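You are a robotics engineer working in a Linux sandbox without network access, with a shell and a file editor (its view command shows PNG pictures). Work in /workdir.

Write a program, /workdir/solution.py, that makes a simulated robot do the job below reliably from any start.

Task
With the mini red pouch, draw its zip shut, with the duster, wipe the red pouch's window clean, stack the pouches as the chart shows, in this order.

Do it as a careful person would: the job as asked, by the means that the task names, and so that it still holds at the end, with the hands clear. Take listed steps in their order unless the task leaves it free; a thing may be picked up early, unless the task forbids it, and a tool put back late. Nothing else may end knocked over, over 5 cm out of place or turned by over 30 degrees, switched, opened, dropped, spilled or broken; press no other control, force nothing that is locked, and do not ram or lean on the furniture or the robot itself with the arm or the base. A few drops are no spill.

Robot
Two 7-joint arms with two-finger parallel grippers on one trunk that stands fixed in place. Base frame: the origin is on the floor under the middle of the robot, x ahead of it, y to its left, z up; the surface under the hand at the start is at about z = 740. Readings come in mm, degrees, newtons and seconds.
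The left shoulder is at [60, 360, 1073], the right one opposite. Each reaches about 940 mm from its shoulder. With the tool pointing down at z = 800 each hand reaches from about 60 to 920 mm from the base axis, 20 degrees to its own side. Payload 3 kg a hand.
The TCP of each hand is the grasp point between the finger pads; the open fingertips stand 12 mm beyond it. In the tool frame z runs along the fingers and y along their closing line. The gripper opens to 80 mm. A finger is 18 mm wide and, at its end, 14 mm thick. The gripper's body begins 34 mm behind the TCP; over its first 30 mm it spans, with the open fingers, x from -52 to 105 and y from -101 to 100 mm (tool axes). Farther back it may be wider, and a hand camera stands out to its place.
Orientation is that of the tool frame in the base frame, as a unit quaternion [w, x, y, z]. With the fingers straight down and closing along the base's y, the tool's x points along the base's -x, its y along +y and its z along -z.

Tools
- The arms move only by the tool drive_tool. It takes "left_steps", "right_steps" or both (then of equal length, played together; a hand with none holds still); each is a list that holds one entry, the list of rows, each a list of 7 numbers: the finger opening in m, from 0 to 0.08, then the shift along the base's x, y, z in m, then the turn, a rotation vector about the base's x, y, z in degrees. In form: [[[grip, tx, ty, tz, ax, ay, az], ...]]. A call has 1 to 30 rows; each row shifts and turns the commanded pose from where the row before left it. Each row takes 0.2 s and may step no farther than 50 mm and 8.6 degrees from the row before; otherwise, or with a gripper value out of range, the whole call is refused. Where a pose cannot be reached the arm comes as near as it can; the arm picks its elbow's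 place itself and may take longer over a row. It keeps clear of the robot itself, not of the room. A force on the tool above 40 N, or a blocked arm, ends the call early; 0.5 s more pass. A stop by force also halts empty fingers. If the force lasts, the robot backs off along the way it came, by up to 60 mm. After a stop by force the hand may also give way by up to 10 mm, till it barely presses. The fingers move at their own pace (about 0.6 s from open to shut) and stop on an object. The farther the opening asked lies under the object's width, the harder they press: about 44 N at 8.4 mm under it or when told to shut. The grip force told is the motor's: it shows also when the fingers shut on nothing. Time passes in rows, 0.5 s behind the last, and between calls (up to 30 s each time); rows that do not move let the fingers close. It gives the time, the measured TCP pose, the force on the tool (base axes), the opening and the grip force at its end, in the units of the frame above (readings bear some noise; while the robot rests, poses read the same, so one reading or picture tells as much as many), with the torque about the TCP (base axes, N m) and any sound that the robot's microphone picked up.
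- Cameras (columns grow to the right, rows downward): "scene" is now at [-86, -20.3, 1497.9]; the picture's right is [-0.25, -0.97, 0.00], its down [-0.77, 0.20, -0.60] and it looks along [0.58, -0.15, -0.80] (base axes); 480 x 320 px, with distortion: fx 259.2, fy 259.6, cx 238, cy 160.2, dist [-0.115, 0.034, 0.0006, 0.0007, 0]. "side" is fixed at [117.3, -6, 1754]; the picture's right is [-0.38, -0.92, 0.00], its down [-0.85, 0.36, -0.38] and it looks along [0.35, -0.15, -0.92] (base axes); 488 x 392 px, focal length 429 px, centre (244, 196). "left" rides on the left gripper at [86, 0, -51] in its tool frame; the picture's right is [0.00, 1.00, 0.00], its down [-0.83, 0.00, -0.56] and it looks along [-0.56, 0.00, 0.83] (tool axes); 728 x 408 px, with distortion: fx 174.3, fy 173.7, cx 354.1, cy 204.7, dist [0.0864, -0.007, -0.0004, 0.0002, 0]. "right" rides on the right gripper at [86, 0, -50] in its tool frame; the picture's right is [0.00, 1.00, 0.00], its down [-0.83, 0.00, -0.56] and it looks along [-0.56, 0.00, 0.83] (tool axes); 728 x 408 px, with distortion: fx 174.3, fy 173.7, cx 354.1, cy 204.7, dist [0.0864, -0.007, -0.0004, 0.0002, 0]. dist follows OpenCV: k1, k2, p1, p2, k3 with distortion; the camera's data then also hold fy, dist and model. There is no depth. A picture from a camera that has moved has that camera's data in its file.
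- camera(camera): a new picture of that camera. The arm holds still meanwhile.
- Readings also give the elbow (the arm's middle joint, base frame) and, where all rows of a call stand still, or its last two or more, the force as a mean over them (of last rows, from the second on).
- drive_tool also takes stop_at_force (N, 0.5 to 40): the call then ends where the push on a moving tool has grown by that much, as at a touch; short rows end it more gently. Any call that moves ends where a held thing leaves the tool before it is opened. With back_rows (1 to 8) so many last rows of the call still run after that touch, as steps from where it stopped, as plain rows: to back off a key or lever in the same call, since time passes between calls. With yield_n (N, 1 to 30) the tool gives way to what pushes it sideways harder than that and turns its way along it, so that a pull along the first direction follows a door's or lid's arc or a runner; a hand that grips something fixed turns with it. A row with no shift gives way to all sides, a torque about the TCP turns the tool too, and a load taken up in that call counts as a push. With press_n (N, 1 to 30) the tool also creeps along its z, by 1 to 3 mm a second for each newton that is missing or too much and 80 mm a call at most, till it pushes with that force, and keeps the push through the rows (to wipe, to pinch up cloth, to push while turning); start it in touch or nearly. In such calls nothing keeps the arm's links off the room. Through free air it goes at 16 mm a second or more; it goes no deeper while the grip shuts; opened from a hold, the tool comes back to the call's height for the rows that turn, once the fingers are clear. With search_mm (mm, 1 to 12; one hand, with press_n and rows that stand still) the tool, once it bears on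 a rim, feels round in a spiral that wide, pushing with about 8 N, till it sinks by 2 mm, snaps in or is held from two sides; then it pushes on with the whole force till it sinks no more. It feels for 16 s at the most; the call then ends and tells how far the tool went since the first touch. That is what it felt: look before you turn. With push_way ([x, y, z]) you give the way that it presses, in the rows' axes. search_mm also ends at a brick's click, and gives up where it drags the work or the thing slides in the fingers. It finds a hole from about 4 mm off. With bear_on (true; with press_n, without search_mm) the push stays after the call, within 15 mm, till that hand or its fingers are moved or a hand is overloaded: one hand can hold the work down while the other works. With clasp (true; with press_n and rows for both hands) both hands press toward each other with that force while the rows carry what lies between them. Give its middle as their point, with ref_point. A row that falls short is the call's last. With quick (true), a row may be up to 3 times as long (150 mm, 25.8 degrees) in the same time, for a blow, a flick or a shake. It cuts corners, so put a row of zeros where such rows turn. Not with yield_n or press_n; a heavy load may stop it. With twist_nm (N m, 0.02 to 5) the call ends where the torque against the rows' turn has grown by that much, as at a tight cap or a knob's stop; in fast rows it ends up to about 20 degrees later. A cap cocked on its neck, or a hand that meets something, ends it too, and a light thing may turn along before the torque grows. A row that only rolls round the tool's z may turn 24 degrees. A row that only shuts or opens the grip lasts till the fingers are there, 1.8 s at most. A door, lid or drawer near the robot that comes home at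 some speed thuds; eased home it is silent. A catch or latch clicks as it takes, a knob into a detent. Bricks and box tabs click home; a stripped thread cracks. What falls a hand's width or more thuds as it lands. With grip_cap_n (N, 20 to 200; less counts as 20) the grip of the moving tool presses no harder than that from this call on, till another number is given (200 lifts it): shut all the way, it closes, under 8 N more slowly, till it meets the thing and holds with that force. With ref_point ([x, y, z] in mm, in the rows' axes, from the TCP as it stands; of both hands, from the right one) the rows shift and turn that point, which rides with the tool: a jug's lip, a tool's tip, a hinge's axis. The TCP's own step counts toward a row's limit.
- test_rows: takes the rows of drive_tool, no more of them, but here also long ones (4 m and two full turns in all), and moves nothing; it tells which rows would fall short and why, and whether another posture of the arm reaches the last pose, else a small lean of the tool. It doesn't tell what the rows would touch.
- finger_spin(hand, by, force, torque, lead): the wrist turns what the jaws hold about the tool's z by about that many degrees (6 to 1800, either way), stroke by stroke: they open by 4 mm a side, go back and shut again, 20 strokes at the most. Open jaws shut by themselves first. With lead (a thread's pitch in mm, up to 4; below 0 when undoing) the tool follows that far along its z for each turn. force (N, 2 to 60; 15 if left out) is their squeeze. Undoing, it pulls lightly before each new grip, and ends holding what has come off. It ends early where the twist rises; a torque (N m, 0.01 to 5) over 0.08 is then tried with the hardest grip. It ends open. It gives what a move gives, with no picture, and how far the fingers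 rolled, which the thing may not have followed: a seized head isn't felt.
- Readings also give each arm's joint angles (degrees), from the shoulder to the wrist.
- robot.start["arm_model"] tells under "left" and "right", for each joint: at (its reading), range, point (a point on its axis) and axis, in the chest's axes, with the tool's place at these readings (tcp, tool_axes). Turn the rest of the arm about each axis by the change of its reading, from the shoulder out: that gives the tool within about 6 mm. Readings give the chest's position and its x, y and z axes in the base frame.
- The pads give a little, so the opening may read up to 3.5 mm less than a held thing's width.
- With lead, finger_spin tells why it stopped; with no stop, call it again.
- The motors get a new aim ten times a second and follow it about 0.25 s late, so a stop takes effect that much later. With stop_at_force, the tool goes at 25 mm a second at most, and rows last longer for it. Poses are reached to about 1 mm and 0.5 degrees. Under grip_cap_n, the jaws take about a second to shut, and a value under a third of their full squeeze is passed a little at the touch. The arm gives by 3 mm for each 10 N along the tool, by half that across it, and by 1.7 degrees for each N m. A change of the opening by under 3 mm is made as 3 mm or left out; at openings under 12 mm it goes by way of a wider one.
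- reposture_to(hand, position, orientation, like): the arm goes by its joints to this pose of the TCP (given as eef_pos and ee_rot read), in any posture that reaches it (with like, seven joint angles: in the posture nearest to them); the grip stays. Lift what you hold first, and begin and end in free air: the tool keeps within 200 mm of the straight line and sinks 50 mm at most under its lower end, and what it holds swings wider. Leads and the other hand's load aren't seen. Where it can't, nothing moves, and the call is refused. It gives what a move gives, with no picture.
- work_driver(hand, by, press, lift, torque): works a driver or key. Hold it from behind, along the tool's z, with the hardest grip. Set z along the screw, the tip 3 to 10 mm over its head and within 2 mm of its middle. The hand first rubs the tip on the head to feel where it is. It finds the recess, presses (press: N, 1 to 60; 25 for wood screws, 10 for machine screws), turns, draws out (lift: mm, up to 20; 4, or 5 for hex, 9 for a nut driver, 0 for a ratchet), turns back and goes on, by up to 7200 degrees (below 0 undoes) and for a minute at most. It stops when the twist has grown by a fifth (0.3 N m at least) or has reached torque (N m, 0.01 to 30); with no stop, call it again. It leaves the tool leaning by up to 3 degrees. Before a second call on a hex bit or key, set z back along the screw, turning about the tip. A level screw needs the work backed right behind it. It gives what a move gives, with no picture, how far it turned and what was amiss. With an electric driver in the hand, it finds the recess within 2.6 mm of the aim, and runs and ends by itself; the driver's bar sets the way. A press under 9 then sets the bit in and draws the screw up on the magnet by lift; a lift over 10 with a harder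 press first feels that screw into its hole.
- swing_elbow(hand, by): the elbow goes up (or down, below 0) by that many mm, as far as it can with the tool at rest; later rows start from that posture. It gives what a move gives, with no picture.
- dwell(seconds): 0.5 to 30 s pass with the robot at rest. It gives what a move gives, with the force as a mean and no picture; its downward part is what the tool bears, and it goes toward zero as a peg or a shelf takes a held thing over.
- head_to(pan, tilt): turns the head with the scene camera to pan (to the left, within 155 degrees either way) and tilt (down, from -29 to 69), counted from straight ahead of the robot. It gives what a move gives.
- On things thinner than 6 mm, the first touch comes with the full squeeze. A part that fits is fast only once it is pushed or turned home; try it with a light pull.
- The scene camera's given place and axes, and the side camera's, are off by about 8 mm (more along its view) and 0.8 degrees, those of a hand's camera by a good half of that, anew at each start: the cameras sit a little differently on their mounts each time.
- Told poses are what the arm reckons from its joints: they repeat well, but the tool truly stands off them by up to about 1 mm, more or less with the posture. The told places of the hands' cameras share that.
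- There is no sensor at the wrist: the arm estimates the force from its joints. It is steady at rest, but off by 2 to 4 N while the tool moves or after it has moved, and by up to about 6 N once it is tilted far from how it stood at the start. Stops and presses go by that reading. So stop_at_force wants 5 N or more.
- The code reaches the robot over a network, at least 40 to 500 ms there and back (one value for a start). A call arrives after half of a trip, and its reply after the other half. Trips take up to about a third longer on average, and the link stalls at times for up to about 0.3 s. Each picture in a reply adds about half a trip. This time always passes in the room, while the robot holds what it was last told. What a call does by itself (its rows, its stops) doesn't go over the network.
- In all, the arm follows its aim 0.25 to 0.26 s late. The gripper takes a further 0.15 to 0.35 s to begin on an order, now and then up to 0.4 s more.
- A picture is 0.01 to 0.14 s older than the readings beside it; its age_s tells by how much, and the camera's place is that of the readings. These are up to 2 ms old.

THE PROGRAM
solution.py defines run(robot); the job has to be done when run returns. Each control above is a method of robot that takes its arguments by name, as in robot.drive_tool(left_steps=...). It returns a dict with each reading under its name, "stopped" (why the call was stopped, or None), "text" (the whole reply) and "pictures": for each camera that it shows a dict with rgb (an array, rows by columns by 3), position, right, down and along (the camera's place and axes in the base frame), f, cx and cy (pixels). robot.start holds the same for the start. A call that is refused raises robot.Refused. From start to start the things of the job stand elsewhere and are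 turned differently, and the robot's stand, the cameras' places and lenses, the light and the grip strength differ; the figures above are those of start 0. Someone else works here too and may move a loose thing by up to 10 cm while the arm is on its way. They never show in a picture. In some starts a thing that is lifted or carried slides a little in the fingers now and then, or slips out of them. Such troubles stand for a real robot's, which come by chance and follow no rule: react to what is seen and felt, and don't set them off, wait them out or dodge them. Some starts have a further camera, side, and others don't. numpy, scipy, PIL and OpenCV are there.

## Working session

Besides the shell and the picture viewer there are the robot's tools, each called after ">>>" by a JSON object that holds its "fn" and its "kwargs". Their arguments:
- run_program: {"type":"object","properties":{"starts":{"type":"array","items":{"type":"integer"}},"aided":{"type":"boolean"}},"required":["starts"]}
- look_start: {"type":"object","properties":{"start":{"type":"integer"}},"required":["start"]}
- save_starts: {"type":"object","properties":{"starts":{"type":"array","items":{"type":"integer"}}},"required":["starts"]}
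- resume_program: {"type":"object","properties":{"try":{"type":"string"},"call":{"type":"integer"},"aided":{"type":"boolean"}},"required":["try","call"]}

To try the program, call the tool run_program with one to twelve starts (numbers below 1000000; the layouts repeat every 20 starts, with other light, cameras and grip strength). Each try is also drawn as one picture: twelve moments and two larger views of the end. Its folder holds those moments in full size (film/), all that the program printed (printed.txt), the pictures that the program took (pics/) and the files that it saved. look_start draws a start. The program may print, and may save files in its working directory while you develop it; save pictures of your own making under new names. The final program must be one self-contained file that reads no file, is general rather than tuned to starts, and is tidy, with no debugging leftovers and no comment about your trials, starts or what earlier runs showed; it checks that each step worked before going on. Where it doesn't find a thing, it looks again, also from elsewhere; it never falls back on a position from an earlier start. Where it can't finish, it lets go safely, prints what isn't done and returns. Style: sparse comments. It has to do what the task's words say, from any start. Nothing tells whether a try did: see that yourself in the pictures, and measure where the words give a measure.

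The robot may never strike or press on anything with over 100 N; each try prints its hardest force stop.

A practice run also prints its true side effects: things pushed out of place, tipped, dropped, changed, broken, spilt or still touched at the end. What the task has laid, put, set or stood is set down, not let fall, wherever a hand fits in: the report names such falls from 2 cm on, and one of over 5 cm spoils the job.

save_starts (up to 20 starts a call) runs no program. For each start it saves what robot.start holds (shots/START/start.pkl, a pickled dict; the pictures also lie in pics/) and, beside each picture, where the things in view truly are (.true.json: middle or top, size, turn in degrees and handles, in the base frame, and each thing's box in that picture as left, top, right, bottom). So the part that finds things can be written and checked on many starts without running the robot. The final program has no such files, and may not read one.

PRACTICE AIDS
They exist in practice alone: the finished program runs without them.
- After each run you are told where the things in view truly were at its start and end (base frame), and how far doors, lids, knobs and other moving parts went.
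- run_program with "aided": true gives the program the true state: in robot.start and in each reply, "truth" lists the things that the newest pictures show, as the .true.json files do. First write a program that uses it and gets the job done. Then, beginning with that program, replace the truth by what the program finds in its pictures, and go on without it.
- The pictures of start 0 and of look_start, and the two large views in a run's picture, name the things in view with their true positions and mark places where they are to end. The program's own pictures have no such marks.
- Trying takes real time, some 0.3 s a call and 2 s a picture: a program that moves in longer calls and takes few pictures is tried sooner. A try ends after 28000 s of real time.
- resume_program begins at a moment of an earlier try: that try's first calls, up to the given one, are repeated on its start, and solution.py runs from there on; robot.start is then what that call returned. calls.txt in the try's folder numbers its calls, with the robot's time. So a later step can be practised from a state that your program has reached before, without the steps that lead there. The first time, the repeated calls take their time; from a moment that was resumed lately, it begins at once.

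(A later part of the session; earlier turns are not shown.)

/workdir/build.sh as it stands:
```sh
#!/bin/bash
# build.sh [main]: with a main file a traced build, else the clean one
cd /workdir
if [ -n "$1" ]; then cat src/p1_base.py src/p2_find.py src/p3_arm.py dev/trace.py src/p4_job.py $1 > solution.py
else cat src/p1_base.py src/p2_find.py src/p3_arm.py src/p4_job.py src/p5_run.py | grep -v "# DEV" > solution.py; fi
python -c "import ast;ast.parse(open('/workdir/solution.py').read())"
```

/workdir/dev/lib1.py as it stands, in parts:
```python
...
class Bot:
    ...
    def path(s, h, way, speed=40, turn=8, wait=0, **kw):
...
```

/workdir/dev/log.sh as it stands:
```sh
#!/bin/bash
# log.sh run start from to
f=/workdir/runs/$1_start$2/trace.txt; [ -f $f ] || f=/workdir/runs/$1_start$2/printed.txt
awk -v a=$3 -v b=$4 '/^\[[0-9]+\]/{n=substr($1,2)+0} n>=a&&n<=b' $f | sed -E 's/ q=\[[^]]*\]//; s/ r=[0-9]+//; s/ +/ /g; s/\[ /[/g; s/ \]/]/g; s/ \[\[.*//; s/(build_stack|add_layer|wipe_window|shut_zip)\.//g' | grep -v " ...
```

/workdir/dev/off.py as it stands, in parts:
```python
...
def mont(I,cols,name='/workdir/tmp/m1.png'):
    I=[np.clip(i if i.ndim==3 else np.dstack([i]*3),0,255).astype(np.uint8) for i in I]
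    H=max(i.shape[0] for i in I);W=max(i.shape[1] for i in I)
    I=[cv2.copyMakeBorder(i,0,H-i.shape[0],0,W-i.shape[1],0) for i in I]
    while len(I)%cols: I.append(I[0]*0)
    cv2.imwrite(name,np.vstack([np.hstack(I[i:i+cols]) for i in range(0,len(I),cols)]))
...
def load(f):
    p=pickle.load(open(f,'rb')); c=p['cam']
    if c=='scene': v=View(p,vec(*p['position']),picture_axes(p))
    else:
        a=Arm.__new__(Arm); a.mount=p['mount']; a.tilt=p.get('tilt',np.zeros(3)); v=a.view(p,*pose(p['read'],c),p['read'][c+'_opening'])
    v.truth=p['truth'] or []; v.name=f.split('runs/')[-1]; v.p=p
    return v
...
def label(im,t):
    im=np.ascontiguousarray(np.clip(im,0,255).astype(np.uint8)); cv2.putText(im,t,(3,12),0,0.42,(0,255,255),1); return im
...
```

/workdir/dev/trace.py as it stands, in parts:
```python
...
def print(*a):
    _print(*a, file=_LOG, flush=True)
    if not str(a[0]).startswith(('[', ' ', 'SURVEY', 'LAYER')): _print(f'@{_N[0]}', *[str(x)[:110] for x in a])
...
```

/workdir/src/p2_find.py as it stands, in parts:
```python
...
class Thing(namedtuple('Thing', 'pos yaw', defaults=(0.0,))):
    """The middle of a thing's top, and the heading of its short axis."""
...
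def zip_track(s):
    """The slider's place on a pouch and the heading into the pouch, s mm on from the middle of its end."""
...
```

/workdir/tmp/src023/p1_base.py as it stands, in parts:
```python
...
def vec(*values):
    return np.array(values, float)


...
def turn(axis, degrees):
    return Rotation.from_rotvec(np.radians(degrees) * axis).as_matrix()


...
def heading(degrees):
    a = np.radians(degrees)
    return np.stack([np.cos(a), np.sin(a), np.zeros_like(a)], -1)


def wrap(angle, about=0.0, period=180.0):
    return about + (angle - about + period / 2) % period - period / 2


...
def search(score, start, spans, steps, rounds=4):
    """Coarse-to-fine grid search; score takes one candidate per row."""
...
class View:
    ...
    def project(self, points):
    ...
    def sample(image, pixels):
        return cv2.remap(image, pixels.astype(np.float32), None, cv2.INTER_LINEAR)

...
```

View /workdir/tmp/z1.png

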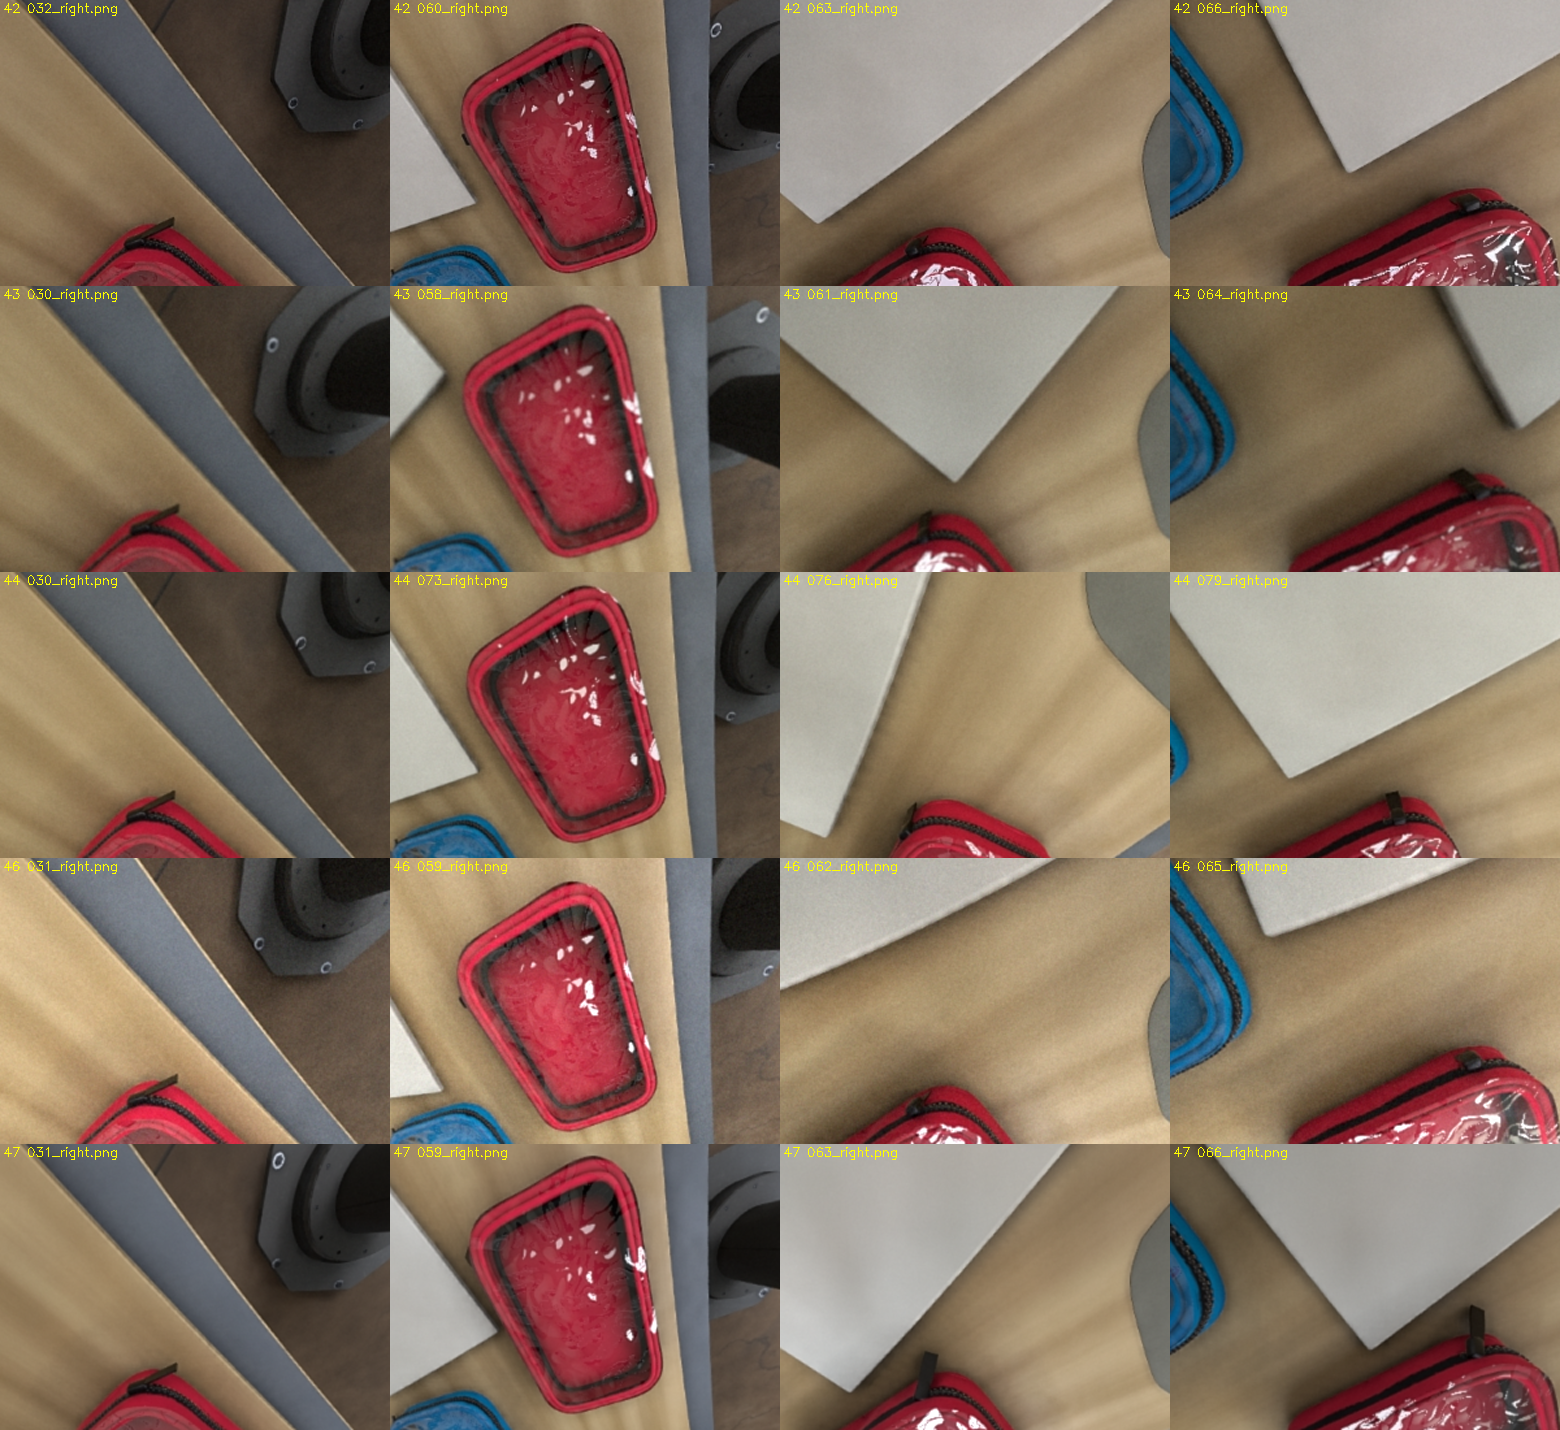

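View /workdir/tmp/z2.png

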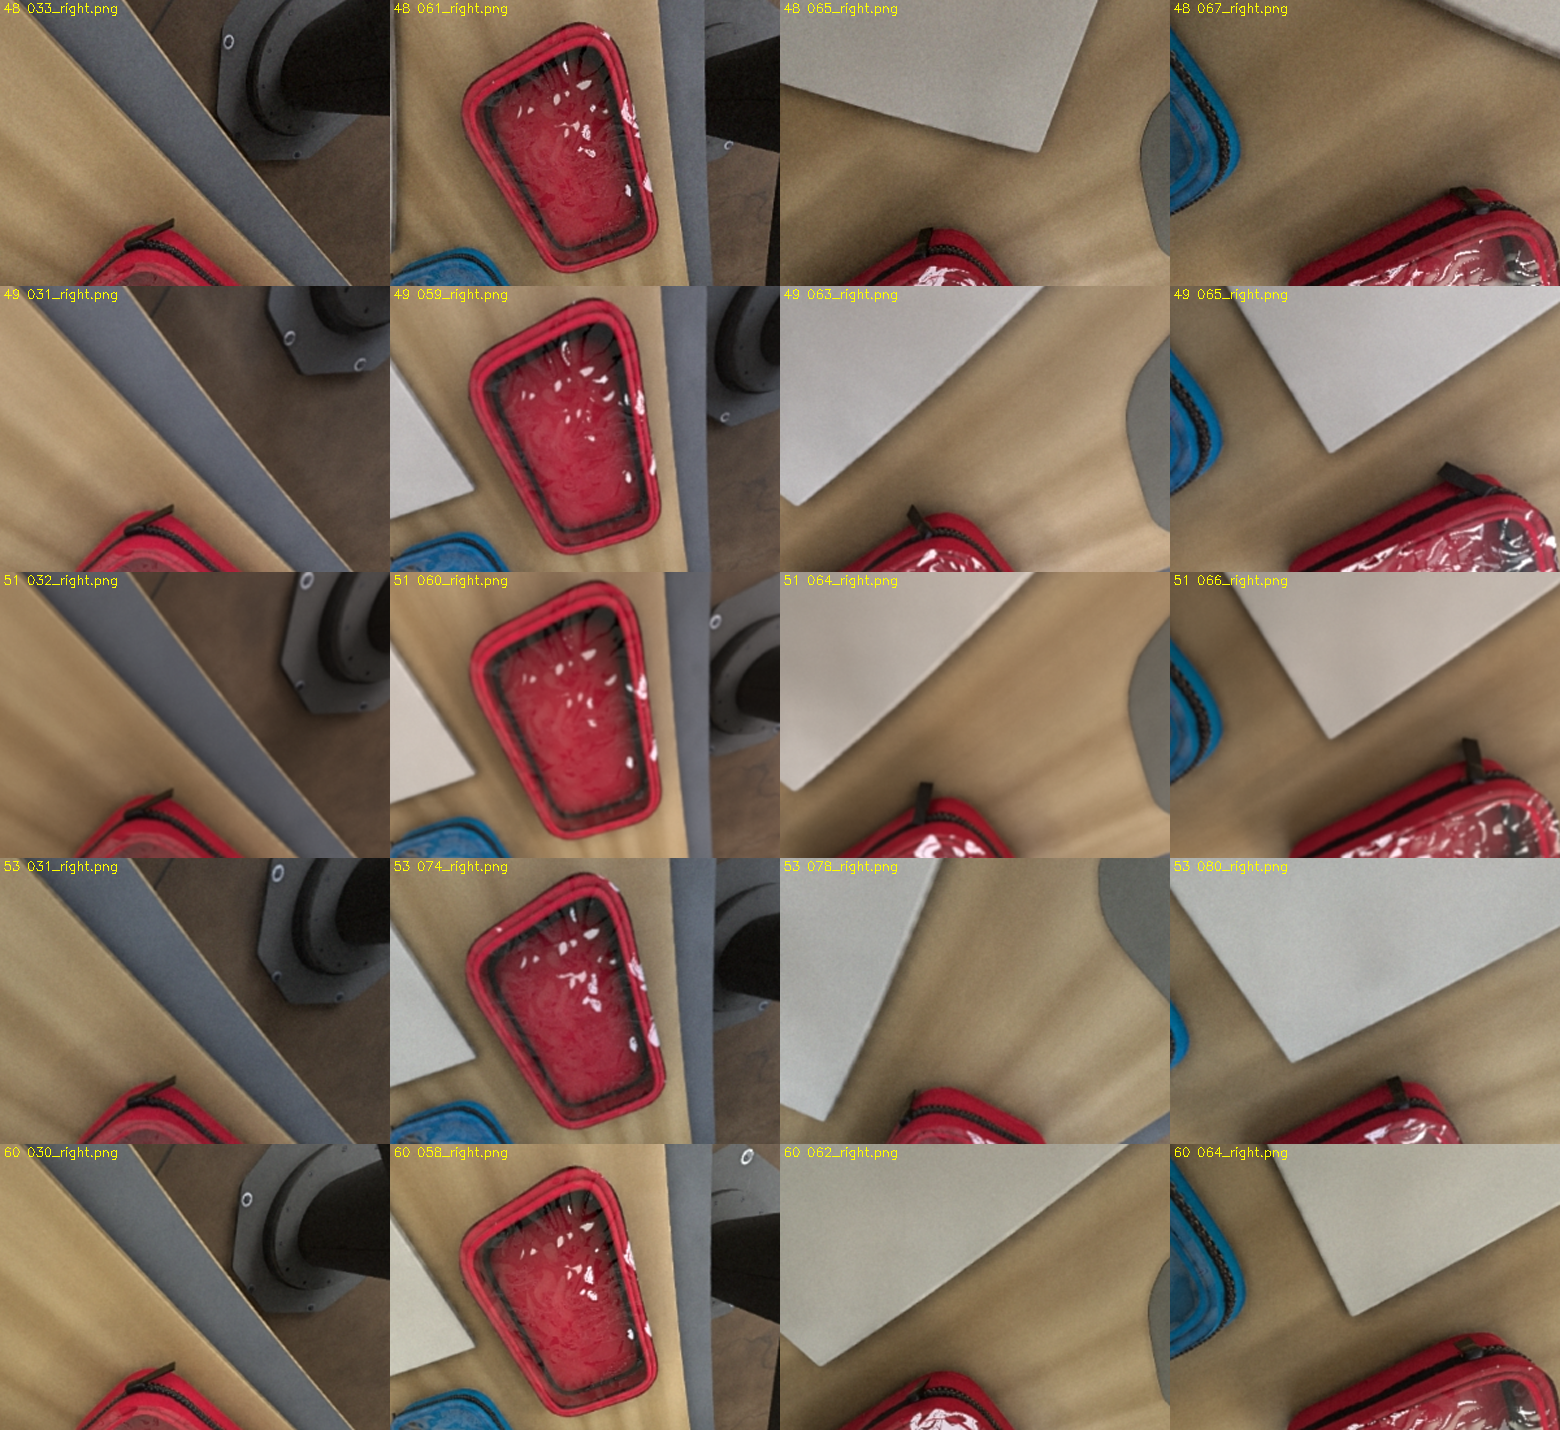

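```bash
cd /workdir && python - <<'E'
exec(open('/workdir/dev/off.py').read())
L={42:(63,66),43:(61,64),44:(61,64),46:(62,65),47:(63,66),48:(65,67),49:(63,65),51:(64,66),53:(63,66),60:(62,64)}
I=[]
for s,(a,b) in L.items():
    for n,(x,y) in ((a,(322,200)),(b,(425,170))):
        im=cv2.imread(f'runs/024_start{s}/pics/{n:03d}_right.png')[y-35:y+35,x-50:x+50].astype(np.float32)
        im=255*(im/255)**0.6
        I.append(label(cv2.resize(im,None,fx=4,fy=4,interpolation=cv2.INTER_CUBIC),f'{s} {n}'))
mont(I,4,'tmp/z3.png')
E
```

```text
(no output)
```

View /workdir/tmp/z3.png

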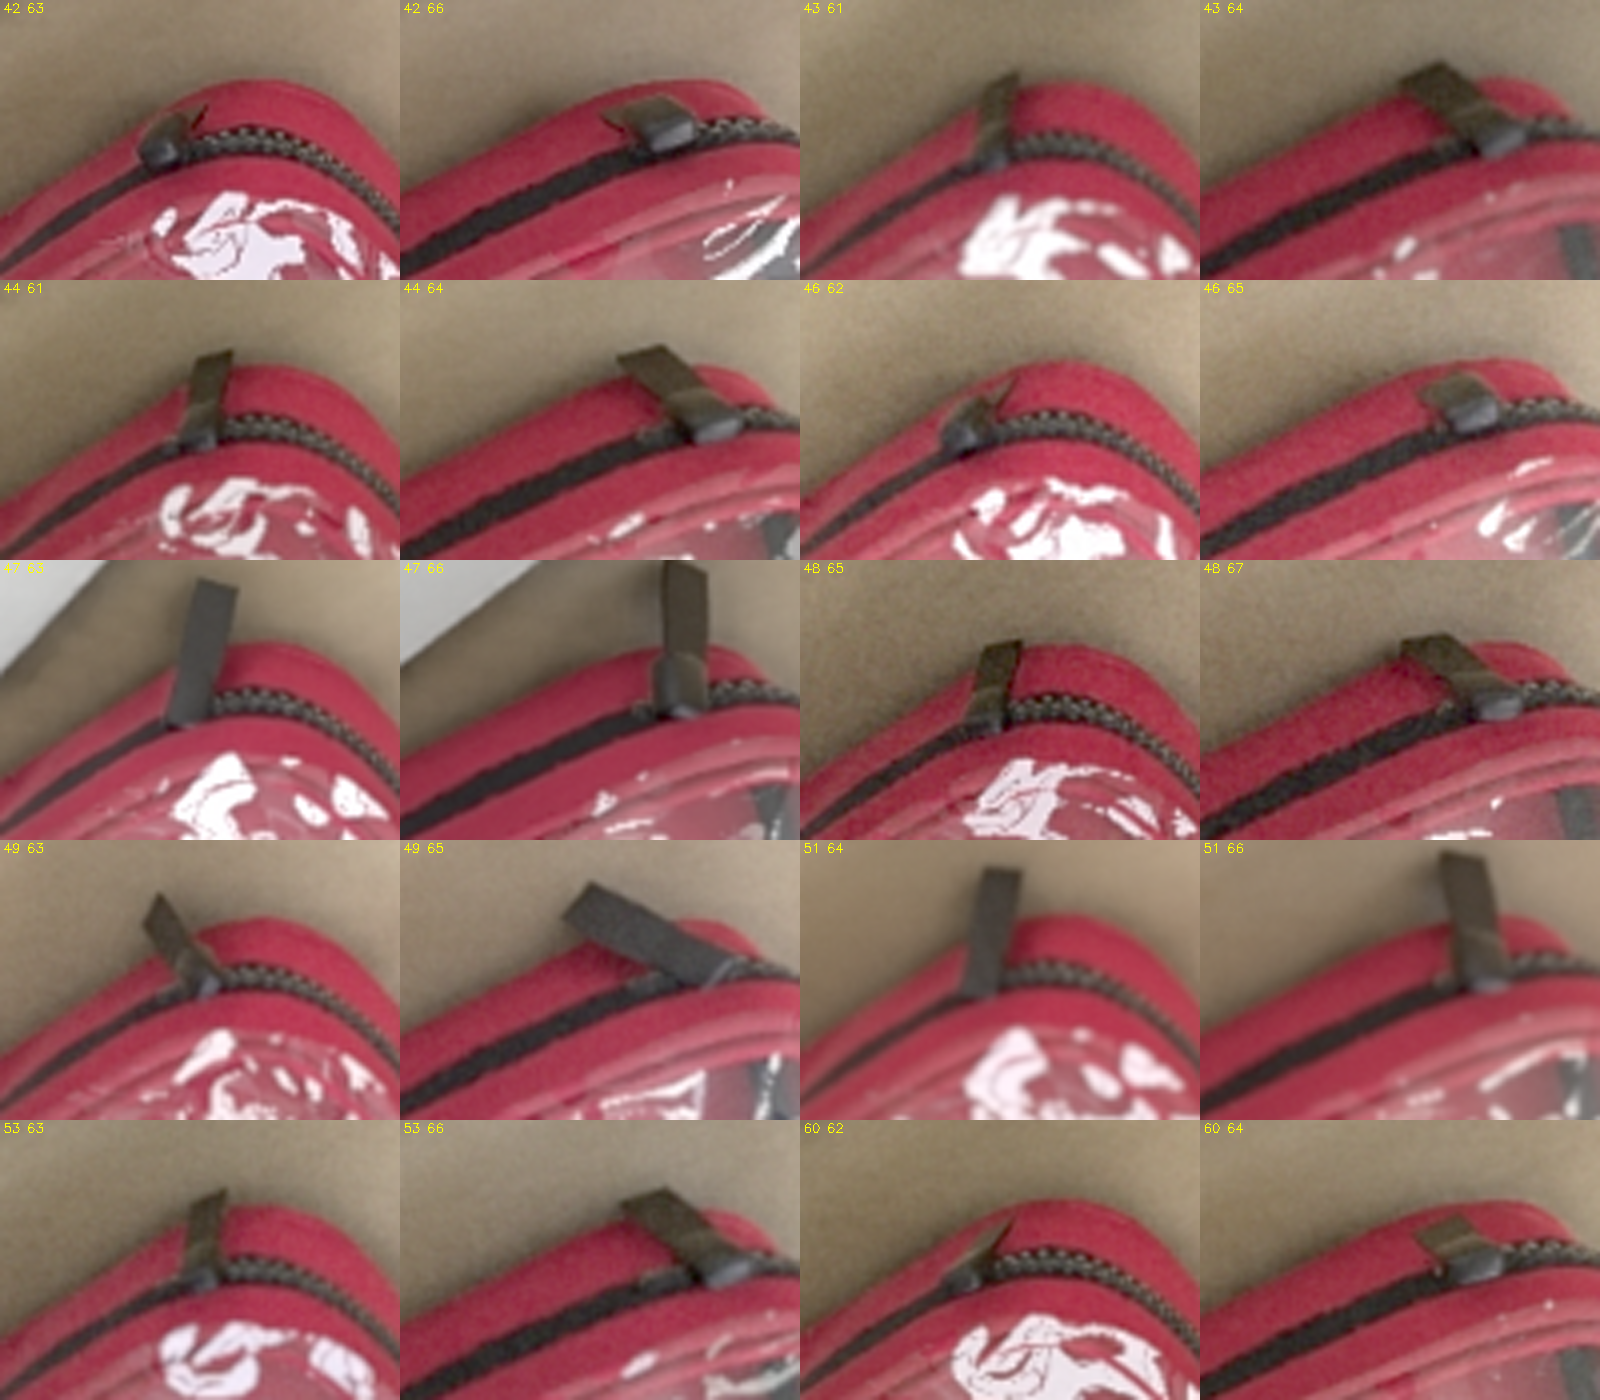

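```bash
cd /workdir && python - <<'E'
import json,glob
for f in glob.glob('shots/0/pics/*.true.json'):
    d=json.load(open(f)); print(f,[k for k in d])
    for t in d['things']:
        if 'red' in t['name'] or 'zip' in t['name']: print(t)
E
ls runs | sed 's/_start.*//' | uniq -c | tr '\n' ' '; ls runs/023_start*/ -d; ls runs/023_start32/*.pkl | head -20; grep -n -E "draw_zip|find_pull" runs/023_start32/trace.txt | cut -c1-220
```

```text
shots/0/pics/000_side.true.json ['time_s', 'things']
{'name': 'mini red pouch', 'centre': [367.0, -142.0, 768.0], 'corners': [[305.0, -208.0, 767.0], [415.0, -210.0, 761.0], [415.0, -70.0, 761.0], [325.0, -69.0, 771.0]], 'top_z': 786.0, 'box': [219, 210, 292, 271]}
shots/0/pics/000_scene.true.json ['time_s', 'things']
{'name': 'mini red pouch', 'centre': [367.0, -142.0, 768.0], 'corners': [[305.0, -208.0, 767.0], [415.0, -210.0, 761.0], [415.0, -70.0, 761.0], [325.0, -69.0, 771.0]], 'top_z': 786.0, 'box': [212, 162, 262, 200]}
shots/0/pics/000_right.true.json ['time_s', 'things']
{'name': 'mini red pouch', 'centre': [367.0, -142.0, 768.0], 'corners': [[305.0, -208.0, 767.0], [415.0, -210.0, 761.0], [415.0, -70.0, 761.0], [325.0, -69.0, 771.0]], 'top_z': 786.0, 'box': [570, -32, 777, 99]}
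shots/0/pics/000_left.true.json ['time_s', 'things']
{'name': 'mini red pouch', 'centre': [367.0, -142.0, 768.0], 'corners': [[305.0, -208.0, 767.0], [415.0, -210.0, 761.0], [415.0, -70.0, 761.0], [325.0, -69.0, 771.0]], 'top_z': 786.0}
      1 002       1 003       1 004       1 005       1 006       1 007       1 008       1 009       1 010       1 011       1 012       3 013       3 014      12 016      10 017       1 018      10 019       1 020       1 021      12 022      10 023      10 024 runs/023_start30/
runs/023_start33/
runs/023_start34/
runs/023_start35/
runs/023_start36/
runs/023_start37/
runs/023_start38/
runs/023_start39/
runs/023_start40/
runs/023_start41/ls: cannot access 'runs/023_start32/*.pkl': No such file or directory
grep: runs/023_start32/trace.txt: No such file or directory
```

```bash
cd /workdir && grep -H "find_pull" runs/02[0-3]_start*/trace.txt runs/01[6-9]_start*/trace.txt | sed 's/runs\///;s/\/trace.txt: *>> find_pull//' | cut -c1-120; ls dev tmp/*.py | tr '\n' ' '; cat dev/rv.py; cat dev/tl.sh
```

```text
023_start30 ((-38.0), ([-64.3, -68.7, -15.5]), 0.6420894600809024)
023_start30 ((60.5), ([ 56. , -52.7, -41.8]), 0.6222549078187771)
023_start35 ((-38.0), ([-64.6, -70.1, -16.3]), 0.6917789428844117)
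023_start35 ((61.5), ([ 56. , -51.5, -41.8]), 0.5984880297577807)
023_start36 ((-38.0), ([-64.4, -69.4, -17.1]), 0.6848716800077779)
023_start36 ((60.5), ([ 54.6, -53.7, -42.1]), 0.6649412526083844)
023_start37 ((-38.0), ([-64.6, -70.1, -15.5]), 0.6506479763911277)
023_start37 ((60.5), ([ 57.8, -52.2, -41.4]), 0.5340219416788645)
023_start38 ((-38.5), ([-64.7, -68.6, -17.1]), 0.6039531218264389)
023_start38 ((64.5), ([ 62.4, -63.7, -38.8]), 0.43006923550949844)
023_start39 ((-38.5), ([-64.6, -68. , -17.1]), 0.5273702625002312)
023_start39 ((62.0), ([ 59.6, -66.3, -39.6]), 0.5005404017449888)
023_start40 ((-39.0), ([-65. , -67.9, -18. ]), 0.7103671649219905)
023_start40 ((54.0), ([ 60.1, -44.2, -31. ]), 0.3283913944448743)
023_start41 ((-38.0), ([-64. , -68. , -17.1]), 0.6754331913692799)
023_start41 ((60.0), ([ 62.5, -64.9, -39.6]), 0.5049148329871226)
017_start0 ((-39.5), ([-65.9, -69.2, -16.3]), 0.6254142595376573)
017_start0 ((55.5), ([ 62.5, -46.3, -33.6]), 0.49700803416115896)
017_start0 ((66.5), ([ 73.5, -62.4, -29.6]), 0.4050931291920798)
017_start1 ((-40.0), ([-66.1, -67.8, -17.1]), 0.7217572778195387)
017_start1 ((-42.0), ([-47.4, -87. , -37.9]), 0.7914198210616762)
017_start1 ((13.0), ([ 39.9, -77.1, -13.9]), 0.6039637497493199)
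017_start11 ((-38.5), ([-64.7, -68.7, -18. ]), 0.7428097168898538)
017_start11 ((69.0), ([ 62.3, -62.7, -36.9]), 0.4453190677413658)
017_start12 ((-37.5), ([-64. , -70.1, -17.1]), 0.6392153920704524)
017_start12 ((-43.5), ([-28.7, -83.7, -35.3]), 0.8232373787821935)
017_start12 ((59.0), ([ 65. , -39.1, -28.2]), 0.6339230513466256)
017_start2 ((-39.0), ([-65.4, -69.3, -17.1]), 0.745812855449133)
017_start2 ((-39.5), ([-52.2, -81.1, -38.3]), 0.8107577420783594)
017_start2 ((14.0), ([ 40.9, -75.7, -14.7]), 0.5934889540076256)
017_start3 ((-39.5), ([-65.6, -68.6, -18.8]), 0.7304930243079264)
017_start3 ((53.5), ([ 61.9, -46.5, -31.7]), 0.5218209294336182)
017_start3 ((-21.0), ([-47.6, -73.6, -13. ]), 0.495998494343699)
017_start6 ((-38.5), ([-64.7, -68.7, -18. ]), 0.7253501873363217)
017_start6 ((56.5), ([ 63.9, -45.4, -32.9]), 0.5094959161111287)
017_start7 ((-38.0), ([-64.6, -70.1, -16.3]), 0.7096408789154306)
017_start7 ((-43.0), ([-36.9, -90.5, -34.8]), 0.794227719157269)
017_start7 ((54.5), ([ 64.2, -45.7, -30.3]), 0.6083600606237138)
017_start8 ((-38.5), ([-64.8, -69.3, -18. ]), 0.6922606499996877)
017_start8 ((59.5), ([ 61.5, -34.6,  -7.4]), 0.3901478375108646)
017_start9 ((-38.0), ([-64.3, -69.4, -18. ]), 0.6603825914840594)
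017_start9 ((56.5), ([ 64.8, -44.2, -31. ]), 0.444522425532341)
019_start1 ((-39.5), ([-65.9, -69.2, -16.3]), 0.7327168963475401)
019_start1 ((56.0), ([ 63.6, -42.8, -29.6]), 0.42912823680256096)
019_start10 ((-39.5), ([-65.8, -68.5, -16.3]), 0.7320042345637237)
019_start10 ((54.5), ([ 64.6, -46.1, -30.3]), 0.4931056430297239)
019_start10 ((-18.0), ([-44.8, -76.4, -12.2]), 0.2719464844891003)
019_start10 ((49.5), ([ 64.3, -48.8, -24.4]), 0.3841002402561051)
019_start10 ((53.5), ([ 62.7, -48.3, -32.9]), 0.39214166785989485)
019_start13 ((-39.5), ([-65.9, -69.2, -16.3]), 0.7306277538991546)
019_start13 ((55.5), ([ 62.5, -43.3, -30.3]), 0.6610613539814949)
019_start13 ((-14.0), ([-40.8, -75.7, -18. ]), 0.26919665081160404)
019_start13 ((47.5), ([ 61.1, -51.4, -28.9]), 0.35219961564455715)
019_start13 ((56.5), ([ 61.8, -44.6, -33.6]), 0.43362628881420406)
019_start14 ((-39.0), ([-65.4, -69.3, -16.3]), 0.7005410017158867)
019_start14 ((52.5), ([ 59.4, -51.5, -36.4]), 0.7137706982237951)
019_start14 ((-19.0), ([-45.8, -74.3, -14.7]), 0.2720150457961219)
019_start14 ((52.0), ([ 65.1, -46.8, -25.9]), 0.34022239489214756)
019_start14 ((49.0), ([ 62.8, -52. , -30.3]), 0.43262527883052826)
019_start15 ((-38.5), ([-64.8, -68.6, -16.3]), 0.7036055591320778)
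019_start15 ((55.0), ([ 60. , -49.6, -36.9]), 0.717724621295929)
019_start15 ((-13.5), ([-40.5, -77.1, -15.5]), 0.277071155075516)
019_start15 ((-69.5), ([-54.9, -32.8, -37.4]), 0.3378145077398845)
019_start15 ((50.5), ([ 65.1, -51. , -28.9]), 0.4506409530128751)
019_start17 ((-39.0), ([-65.3, -69.3, -18. ]), 0.6970544699753742)
019_start17 ((54.5), ([ 65.9, -44.6, -26.7]), 0.40503115952014923)
019_start17 ((-17.0), ([-43.9, -75.7, -14.7]), 0.27369390428066254)
019_start17 ((12.5), ([ 39.5, -77.1, -16.3]), 0.28468646002667286)
019_start17 ((58.5), ([ 61.4, -36. ,  -6.6]), 0.39869849277394154)
019_start3 ((-38.5), ([-64.9, -69.3, -17.1]), 0.7164053340851604)
019_start3 ((55.5), ([ 58.2, -48.6, -37.4]), 0.6782264102782521)
019_start3 ((11.5), ([ 38.4, -78.5, -13.9]), 0.3192926448370729)
019_start3 ((-71.0), ([-52.3, -34. , -39.2]), 0.44270929907049444)
019_start3 ((12.0), ([ 39. , -77.1, -15.5]), 0.33336618542671204)
019_start3 ((65.0), ([ 63.7, -31.2, -27.4]), 0.42832993822438375)
019_start3 ((53.5), ([ 60.9, -47.1, -32.9]), 0.7179155562605176)
019_start6 ((-39.0), ([-65.2, -68.6, -17.1]), 0.7093972884361303)
019_start6 ((54.0), ([ 60.1, -49.4, -35.9]), 0.737698142017637)
019_start6 ((-15.5), ([-42.3, -75. , -17.1]), 0.2773391104170254)
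019_start6 ((49.0), ([ 63.2, -47.8, -22.8]), 0.37872321052210667)
019_start6 ((53.0), ([ 61.2, -49.2, -34.2]), 0.5028573253325053)
019_start8 ((-39.5), ([-65.7, -68.5, -18. ]), 0.7026101767986127)
019_start8 ((57.0), ([ 63.1, -46.3, -34.8]), 0.5995577275753021)
019_start9 ((-38.0), ([-64.4, -69.4, -17.1]), 0.6520846130989314)
019_start9 ((2.0), ([-13. , -79.4, -37.9]), 0.370927412886106)
019_start9 ((69.0), ([ 63.1, -25.4, -24.4]), 0.35921547349010197)
019_start9 ((-20.0), ([  5.2, -78.5, -25.2]), 0.49220278752701624)
019_start9 ((71.0), ([ 63.9, -63.3, -34.2]), 0.34176010788360145)
019_start9 ((65.5), ([ 63.4, -28.6, -22.8]), 0.3676122911274433)
019_start9 ((-17.0), ([-43.7, -74.3, -17.1]), 0.2712397351861)
019_start9 ((72.0), ([ 66.3, -54.9, -37.4]), 0.36219839113099234)
019_start9 ((-20.0), ([  5.8, -77.8, -23.6]), 0.4853013349430902)
019_start9 ((70.5), ([ 63.1, -64.3, -34.2]), 0.35063684226146763)
019_start9 ((55.0), ([ 66.1, -44.5, -27.4]), 0.43857902235218454)
019_start9 ((50.5), ([ 66.8, -47.6, -15.5]), 0.43204203460897717)
tmp/a.py tmp/b.py tmp/c10.py tmp/c11.py tmp/c12.py tmp/c7.py tmp/c8.py tmp/c9.py tmp/e.py tmp/e30.py tmp/e31.py tmp/e32.py tmp/ed1.py tmp/k.py tmp/k10.py tmp/k11.py tmp/k2.py tmp/k9.py tmp/r5.py tmp/r6.py tmp/solution_024.py tmp/summ.py tmp/t.py tmp/t1.py tmp/t2.py tmp/t3.py tmp/t4.py tmp/t5.py tmp/t6.py tmp/t7.py tmp/w5.py tmp/z1.py tmp/z2.py tmp/z3.py tmp/z4.py  dev: e1.py e10.py e11.py e12.py e2.py e3.py e4.py e5.py e6.py e7.py e8.py e9.py ed.py geo.py kin.py lib0.py lib1.py log.sh m1.py m2.py m3.py m4.py mk.py mock.py mont.py off.py rv.py tl.sh trace.py zipm.py # rv.py RUN_startN call body.py -> solution.py that revives the job's knowledge from that run and calls main(job)
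import sys,glob,pickle,re,os,numpy as np
run,call,body=sys.argv[1],int(sys.argv[2]),sys.argv[3]
M={};T={}
for f in sorted(glob.glob(f'/workdir/runs/{run}/*.pkl')):
    n=int(os.path.basename(f)[:3])
    if n>max(call,21): break
    p=pickle.load(open(f,'rb'))
    if p['cam']!='scene': M[p['cam']]=(p['mount'].tolist(),p['tilt'].tolist())
tr=open(f'/workdir/runs/{run}/trace.txt').read()
m=re.search(r'SURVEY (\S+) (\S+) \[.*?\] (\[.*?\]) (\{.*\})',tr)
things=eval(m[4].replace('array','list'))
for l in tr.split(f'[{call+1}] ')[0].splitlines():
    k=re.search(r'find (red|duster) \[(.*?)\]',l)
    if k: things[k[1]]=[list(map(float,k[2].split()))]
open('/workdir/dev/m4.py','w').write(open(body).read()+f'''

def run(robot):
    Arm.calibrate = lambda *a: None
    robot.start['pictures'] = dict(left=1, right=1)
    job = Job(robot)
    for side, (mount, tilt) in {M}.items():
        arm = getattr(job, side); arm.mount, arm.tilt = vec(*mount), vec(*tilt); arm.grip = 0 if arm.opening < 6 else round(arm.opening)
    job.floor, job.rig.wall, job.chart = {m[1]}, {m[2]}, {m[3]}
    job.rig.clear = job.floor + 155
    job.things = {{k: [Thing(vec(*p)) for p in v] for k, v in {things}.items()}}
    try: main(job)
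    except Trouble as e: print('END', e)
''')
os.system('/workdir/build.sh dev/m4.py')
#!/bin/bash
# tl.sh run start from to [filter]: compact log with truth on the same line
/workdir/dev/log.sh $1 $2 $3 $4 200 | grep -vE "${5:-xxxx}" | sed -E 's/t=[0-9.]+ //; s/ g=[0-9.]+//; s/ e=[0-9.]+//; s/ T packing card /C/; s/ T mini blue pouch /B/; s/ T mini red pouch /R/; s/ T white stacking plate /P/; s/ T duster /D/; s/\.0\b//g; s/, /,/g' | sed -E "${F:-s/ F=\[[^]]*\]//}" | awk '/^\[/{printf "\n%s",$0; next}{printf " |%s",$0}'; echo
```

```bash
cd /workdir; for s in 30 40 38; do echo == $s; grep -E "draw_zip|find_pull|T mini red" runs/023_start$s/trace.txt | sed -n 1,34p | sed -E 's/ q=\[.*\]//; s/ r=[0-9]+//;s/shut_zip.//' | cut -c1-190 | awk '/find_pull/{n++} n<2{print} n==2&&/find_pull/{print}'; done
```

```text
== 30
        T mini red pouch [517, -92, 768]   786.0 [[455, -158], [565, -160], [565, -20], [475, -19]]
    >> find_pull ((-38.0), ([-64.3, -68.7, -15.5]), 0.6420894600809024)
[28] t=50.5 draw_zip r [ 465.9 -172.3  769.4] a=[25  0  0] e=0.6 F=[-1.1  0.5  1.2] o=55.7 g=0.1
[29] t=52.5 draw_zip r [ 465.7 -172.4  769.4] a=[25  0  0] e=0.6 F=[-1.1  0.7  1.7] o=1.4 g=25.5
[30] t=55.2 draw_zip r [ 479.9 -182.4  766.8] a=[84  0  0] e=1.3 F=[-3.2  0.4  7. ] o=1.4 g=24.4
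        T mini red pouch [519, -94, 768]   787.0 [[473, -23], [480, -185], [570, -160], [563, -20]]
[31] t=56.2 draw_zip r [ 479.8 -182.1  767.1] a=[84  0  0] e=1.5 F=[-2.2 -0.2  4.9] o=1.4 g=25.0
[32] t=59.0 draw_zip.hold.swing l [521.8 139.9 903.3] a=[-66  16   0] e=0.6 F=[ 2.9 -2.1  1.6] o=79.9 g=0.1
[33] t=62.1 draw_zip.hold l [515.8 -56.3 774.7] a=[-66  16   0] e=3.2 F=[ 0.1 -1.1  7.6] o=49.9 g=0.0
        T mini red pouch [518, -94, 763]   785.0 [[474, -24], [480, -184], [569, -158], [563, -20]]
[34] t=63.8 draw_zip.hold l [516.6 -56.9 768.2] a=[-66  16   0] e=3.7 F=[-0.5  0.6 17.7] o=49.9 g=0.1
[35] t=70.5 draw_zip r [ 584.4 -161.7  766.1] a=[144  13   0] e=20.9 F=[-2.1 -3.4  3.4] o=1.4 g=25.6
        T mini red pouch [522, -93, 762]   787.0 [[475, -26], [480, -162], [584, -161], [564, -20]]
[36] t=72.9 draw_zip r [ 587.2 -142.9  766.3] a=[144  13   0] e=2.2 F=[ 0.3 -6.   2.1] o=1.4 g=24.6
        T mini red pouch [522, -91, 763]   789.0 [[475, -25], [480, -160], [587, -143], [564, -19]]
[37] t=74.1 draw_zip r [ 586.9 -150.8  766.1] a=[144  13   0] e=0.6 F=[0.5 2.  2.8] o=1.4 g=25.1
[38] t=75.7 draw_zip r [ 586.6 -151.2  765.6] a=[144  13   0] e=0.3 F=[-0.1  0.2  1.6] o=14.4 g=0.1
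[39] t=77.1 draw_zip r [ 598.2 -159.3  777.5] a=[144  13   0] e=0.8 F=[-2.1  0.2  0.3] o=14.4 g=0.2
[40] t=79.6 draw_zip.rise l [516.  -55.2 818.6] a=[-65  16   0] e=9.8 F=[ 2.1 -0.6  1.6] o=49.9 g=0.2
        T mini red pouch [521, -93, 768]   786.0 [[473, -22], [478, -163], [578, -150], [563, -19]]
[41] t=81.4 draw_zip l [522.  138.6 903.6] a=[-65  16   0] e=0.8 F=[ 0.4 -1.5  1.8] o=49.9 g=0.0
[42] t=83.7 draw_zip.park.swing l [ 420.1  580.1 1020.4] a=[0 0 0] e=0.4 F=[ 1.5 -0.9  2. ] o=49.9 g=0.0
    >> find_pull ((60.5), ([ 56. , -52.7, -41.8]), 0.6222549078187771)
== 40
        T mini red pouch [367, -142, 768]   786.0 [[305, -208], [415, -210], [415, -70], [325, -69]]
    >> find_pull ((-39.0), ([-65. , -67.9, -18. ]), 0.7103671649219905)
[28] t=59.2 draw_zip r [ 316.2 -221.1  766.8] a=[24 -8  0] e=0.5 F=[ 1.  -1.2  0. ] o=55.9 g=0.1
[29] t=61.3 draw_zip r [ 316.3 -221.1  766.9] a=[24 -8  0] e=0.4 F=[ 1.2 -1.   0.3] o=1.5 g=20.9
[30] t=64.2 draw_zip r [ 330.  -230.9  766.1] a=[86 -8  0] e=0.6 F=[-2.2 -1.   2.3] o=1.5 g=20.6
        T mini red pouch [368, -144, 767]   785.0 [[324, -72], [330, -235], [418, -210], [414, -70]]
[31] t=65.4 draw_zip r [ 329.8 -231.2  766.3] a=[86 -8  0] e=0.7 F=[-1.7 -0.7  0.2] o=1.5 g=20.8
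[32] t=68.9 draw_zip.hold.swing l [367.5  90.4 904.4] a=[-64  16   0] e=0.5 F=[0.6 0.6 0.8] o=79.9 g=0.0
[33] t=72.3 draw_zip.hold l [ 365.6 -105.7  775.3] a=[-64  16   0] e=3.4 F=[ 0.3 -2.4  6.5] o=49.7 g=0.1
        T mini red pouch [369, -144, 763]   785.0 [[325, -73], [330, -235], [418, -209], [415, -70]]
[34] t=74.1 draw_zip.hold l [ 365.8 -106.2  768.4] a=[-64  16   0] e=4.0 F=[-1.1 -1.  16.6] o=50.0 g=0.2
[35] t=81.0 draw_zip r [ 428.8 -219.9  766.8] a=[146  13   0] e=32.5 F=[-1.9 -1.4  0.4] o=1.5 g=21.3
        T mini red pouch [373, -144, 763]   789.0 [[327, -74], [330, -211], [428, -220], [415, -71]]
[36] t=84.4 draw_zip r [ 438.2 -190.1  766.4] a=[146  13   0] e=1.8 F=[ 3.1 -6.3 -0.1] o=1.5 g=20.7
        T mini red pouch [373, -141, 764]   792.0 [[326, -75], [330, -210], [437, -190], [415, -70]]
[37] t=85.9 draw_zip r [ 437.3 -198.2  766.5] a=[146  13   0] e=0.7 F=[1.5 1.5 0.9] o=1.5 g=20.5
[38] t=87.9 draw_zip r [ 437.1 -199.   766.7] a=[146  13   0] e=0.7 F=[3.  0.8 0.8] o=13.4 g=0.1
[39] t=89.5 draw_zip r [ 449.7 -206.9  778.3] a=[146  13   0] e=0.4 F=[-0.9 -0.5 -0.1] o=13.6 g=0.1
[40] t=91.5 draw_zip.rise l [ 365.7 -104.5  817.5] a=[-64  16   0] e=11.0 F=[-0.5 -0.9 -0.7] o=50.0 g=0.1
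        T mini red pouch [374, -140, 768]   786.0 [[325, -71], [333, -212], [423, -206], [415, -66]]
[41] t=93.4 draw_zip l [367.6  90.  903.9] a=[-64  16   0] e=0.6 F=[ 0.2 -0.1 -0.2] o=50.0 g=0.1
[42] t=96.0 draw_zip.park.swing l [ 419.7  581.1 1019.9] a=[0 0 0] e=1.1 F=[-0.2 -0.6  0.7] o=50.0 g=0.0
    >> find_pull ((54.0), ([ 60.1, -44.2, -31. ]), 0.3283913944448743)
== 38
        T mini red pouch [517, -42, 768]   786.0 [[455, -108], [565, -110], [565, 30], [475, 31]]
    >> find_pull ((-38.5), ([-64.7, -68.6, -17.1]), 0.6039531218264389)
[28] t=45.5 draw_zip r [ 465.9 -121.8  767.1] a=[25  0  0] e=0.5 F=[-0.6  1.3  0.8] o=55.0 g=0.0
[29] t=47.5 draw_zip r [ 465.8 -121.7  767.8] a=[25  0  0] e=0.3 F=[-0.2  1.7  2.7] o=1.5 g=38.0
[30] t=50.1 draw_zip r [ 479.3 -131.5  766.9] a=[85  0  0] e=1.3 F=[-0.3  0.1  4.1] o=1.3 g=38.3
        T mini red pouch [518, -44, 768]   788.0 [[472, 27], [480, -133], [570, -110], [563, 30]]
[31] t=50.9 draw_zip r [ 479.1 -131.4  766.8] a=[85  0  0] e=1.3 F=[ 0.  -0.1  4.7] o=1.3 g=37.5
[32] t=53.0 draw_zip.hold.swing l [519.5 190.1 904.1] a=[-65  16   0] e=0.5 F=[1.4 0.5 0.1] o=80.1 g=0.1
[33] t=56.1 draw_zip.hold l [515.3  -5.9 775. ] a=[-65  16   0] e=3.5 F=[-1.6 -0.7  7.1] o=49.9 g=0.0
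        T mini red pouch [518, -44, 763]   785.0 [[473, 26], [479, -132], [569, -108], [563, 30]]
[34] t=57.5 draw_zip.hold l [516.3  -6.5 768.1] a=[-65  16   0] e=4.0 F=[-1.2 -1.8 15.7] o=50.2 g=0.9
[35] t=64.1 draw_zip r [ 582.3 -114.9  766.3] a=[145  13   0] e=26.0 F=[-0.5 -1.8  1.9] o=1.3 g=38.0
        T mini red pouch [522, -43, 762]   787.0 [[475, 25], [480, -111], [581, -114], [564, 30]]
[36] t=66.7 draw_zip r [587.7 -91.6 766.3] a=[145  13   0] e=2.6 F=[ 2.2 -5.6  0.3] o=1.3 g=38.1
        T mini red pouch [522, -41, 763]   791.0 [[476, 26], [480, -110], [586, -91], [564, 31]]
[37] t=67.9 draw_zip r [586.4 -99.3 766.6] a=[145  13   0] e=1.0 F=[1.8 1.9 1.4] o=1.3 g=38.1
[38] t=69.6 draw_zip r [586.4 -99.6 766.1] a=[145  13   0] e=0.7 F=[2.  1.2 0.3] o=14.3 g=0.1
[39] t=70.8 draw_zip r [ 598.5 -107.9  778.2] a=[145  13   0] e=0.8 F=[-0.9 -0.7  0.1] o=14.3 g=0.1
[40] t=72.4 draw_zip.rise l [515.6  -4.4 816.9] a=[-65  16   0] e=11.4 F=[ 2.2 -1.7 -0.8] o=49.9 g=0.1
[41] t=74.0 draw_zip l [520.2 189.8 904.3] a=[-65  16   0] e=0.8 F=[ 0.5 -1.7 -1.1] o=49.9 g=0.0
[42] t=76.4 draw_zip.park.swing l [ 419.6  580.4 1019.9] a=[0 0 0] e=0.6 F=[ 1.7 -0.8  1. ] o=49.9 g=0.1
    >> find_pull ((64.5), ([ 62.4, -63.7, -38.8]), 0.43006923550949844)
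```

```bash
cd /workdir && cat > dev/unroll.py <<'E'
import sys,re,os
exec(open('/workdir/dev/off.py').read())
def pairs(run):
    red=None; out=[]; cur=[]
    for l in open(f'{run}/trace.txt'):
        m=re.search(r'find red \[(.*?)\] yaw (\S+)',l)
        if m: red=Thing(vec(*map(float,m[1].split())),wrap(float(m[2]),-10))
        m=re.match(r'\[(\d+)\] pic right .*view_pull',l)
        if m: cur.append(glob.glob(f'{run}/{int(m[1]):03d}_*.pkl')[0])
        m=re.search(r'find_pull \(\((.*?)\)',l)
        if m: out.append((red,cur,float(m[1]))); cur=[]
    return out
def unroll(v,red,lo=30,hi=85,k=6,out=1.0):
    s=np.arange(lo*k,hi*k)/k; p,inw=zip_track(s); p=p-heading(inw)*out
    P=p[None]+np.arange(12*k,-14*k,-1)[:,None,None]/k*Z
    im=v.sample(v.rgb[...,::-1].copy(),v.project(red.pos+P@turn(Z,-red.yaw)))
    im=np.ascontiguousarray(255*(im/255)**0.55)
    for t in range(lo,hi,5): cv2.line(im,((t-lo)*k,im.shape[0]-(14 if t%10==0 else 6)),((t-lo)*k,im.shape[0]),(0,255,255) if t!=60 else (0,255,0),1)
    cv2.line(im,((60-lo)*k,14),((60-lo)*k,40),(0,255,0),1)
    return im
if __name__=='__main__':
    I=[]
    for pat in sys.argv[1:]:
        for run in sorted(glob.glob(f'/workdir/runs/{pat}'),key=lambda r:(r.split('_start')[0],int(r.split('_start')[1].split('_')[0]))):
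            for red,F,s in pairs(run):
                if s>30:
                    for f in F: I.append(label(unroll(load(f),red),f'{os.path.basename(run)} {os.path.basename(f)[:3]} s={s}'))
    mont(I,4,'/workdir/tmp/m1.png')
E
python dev/unroll.py '023_*'
```

```text
(no output)
```

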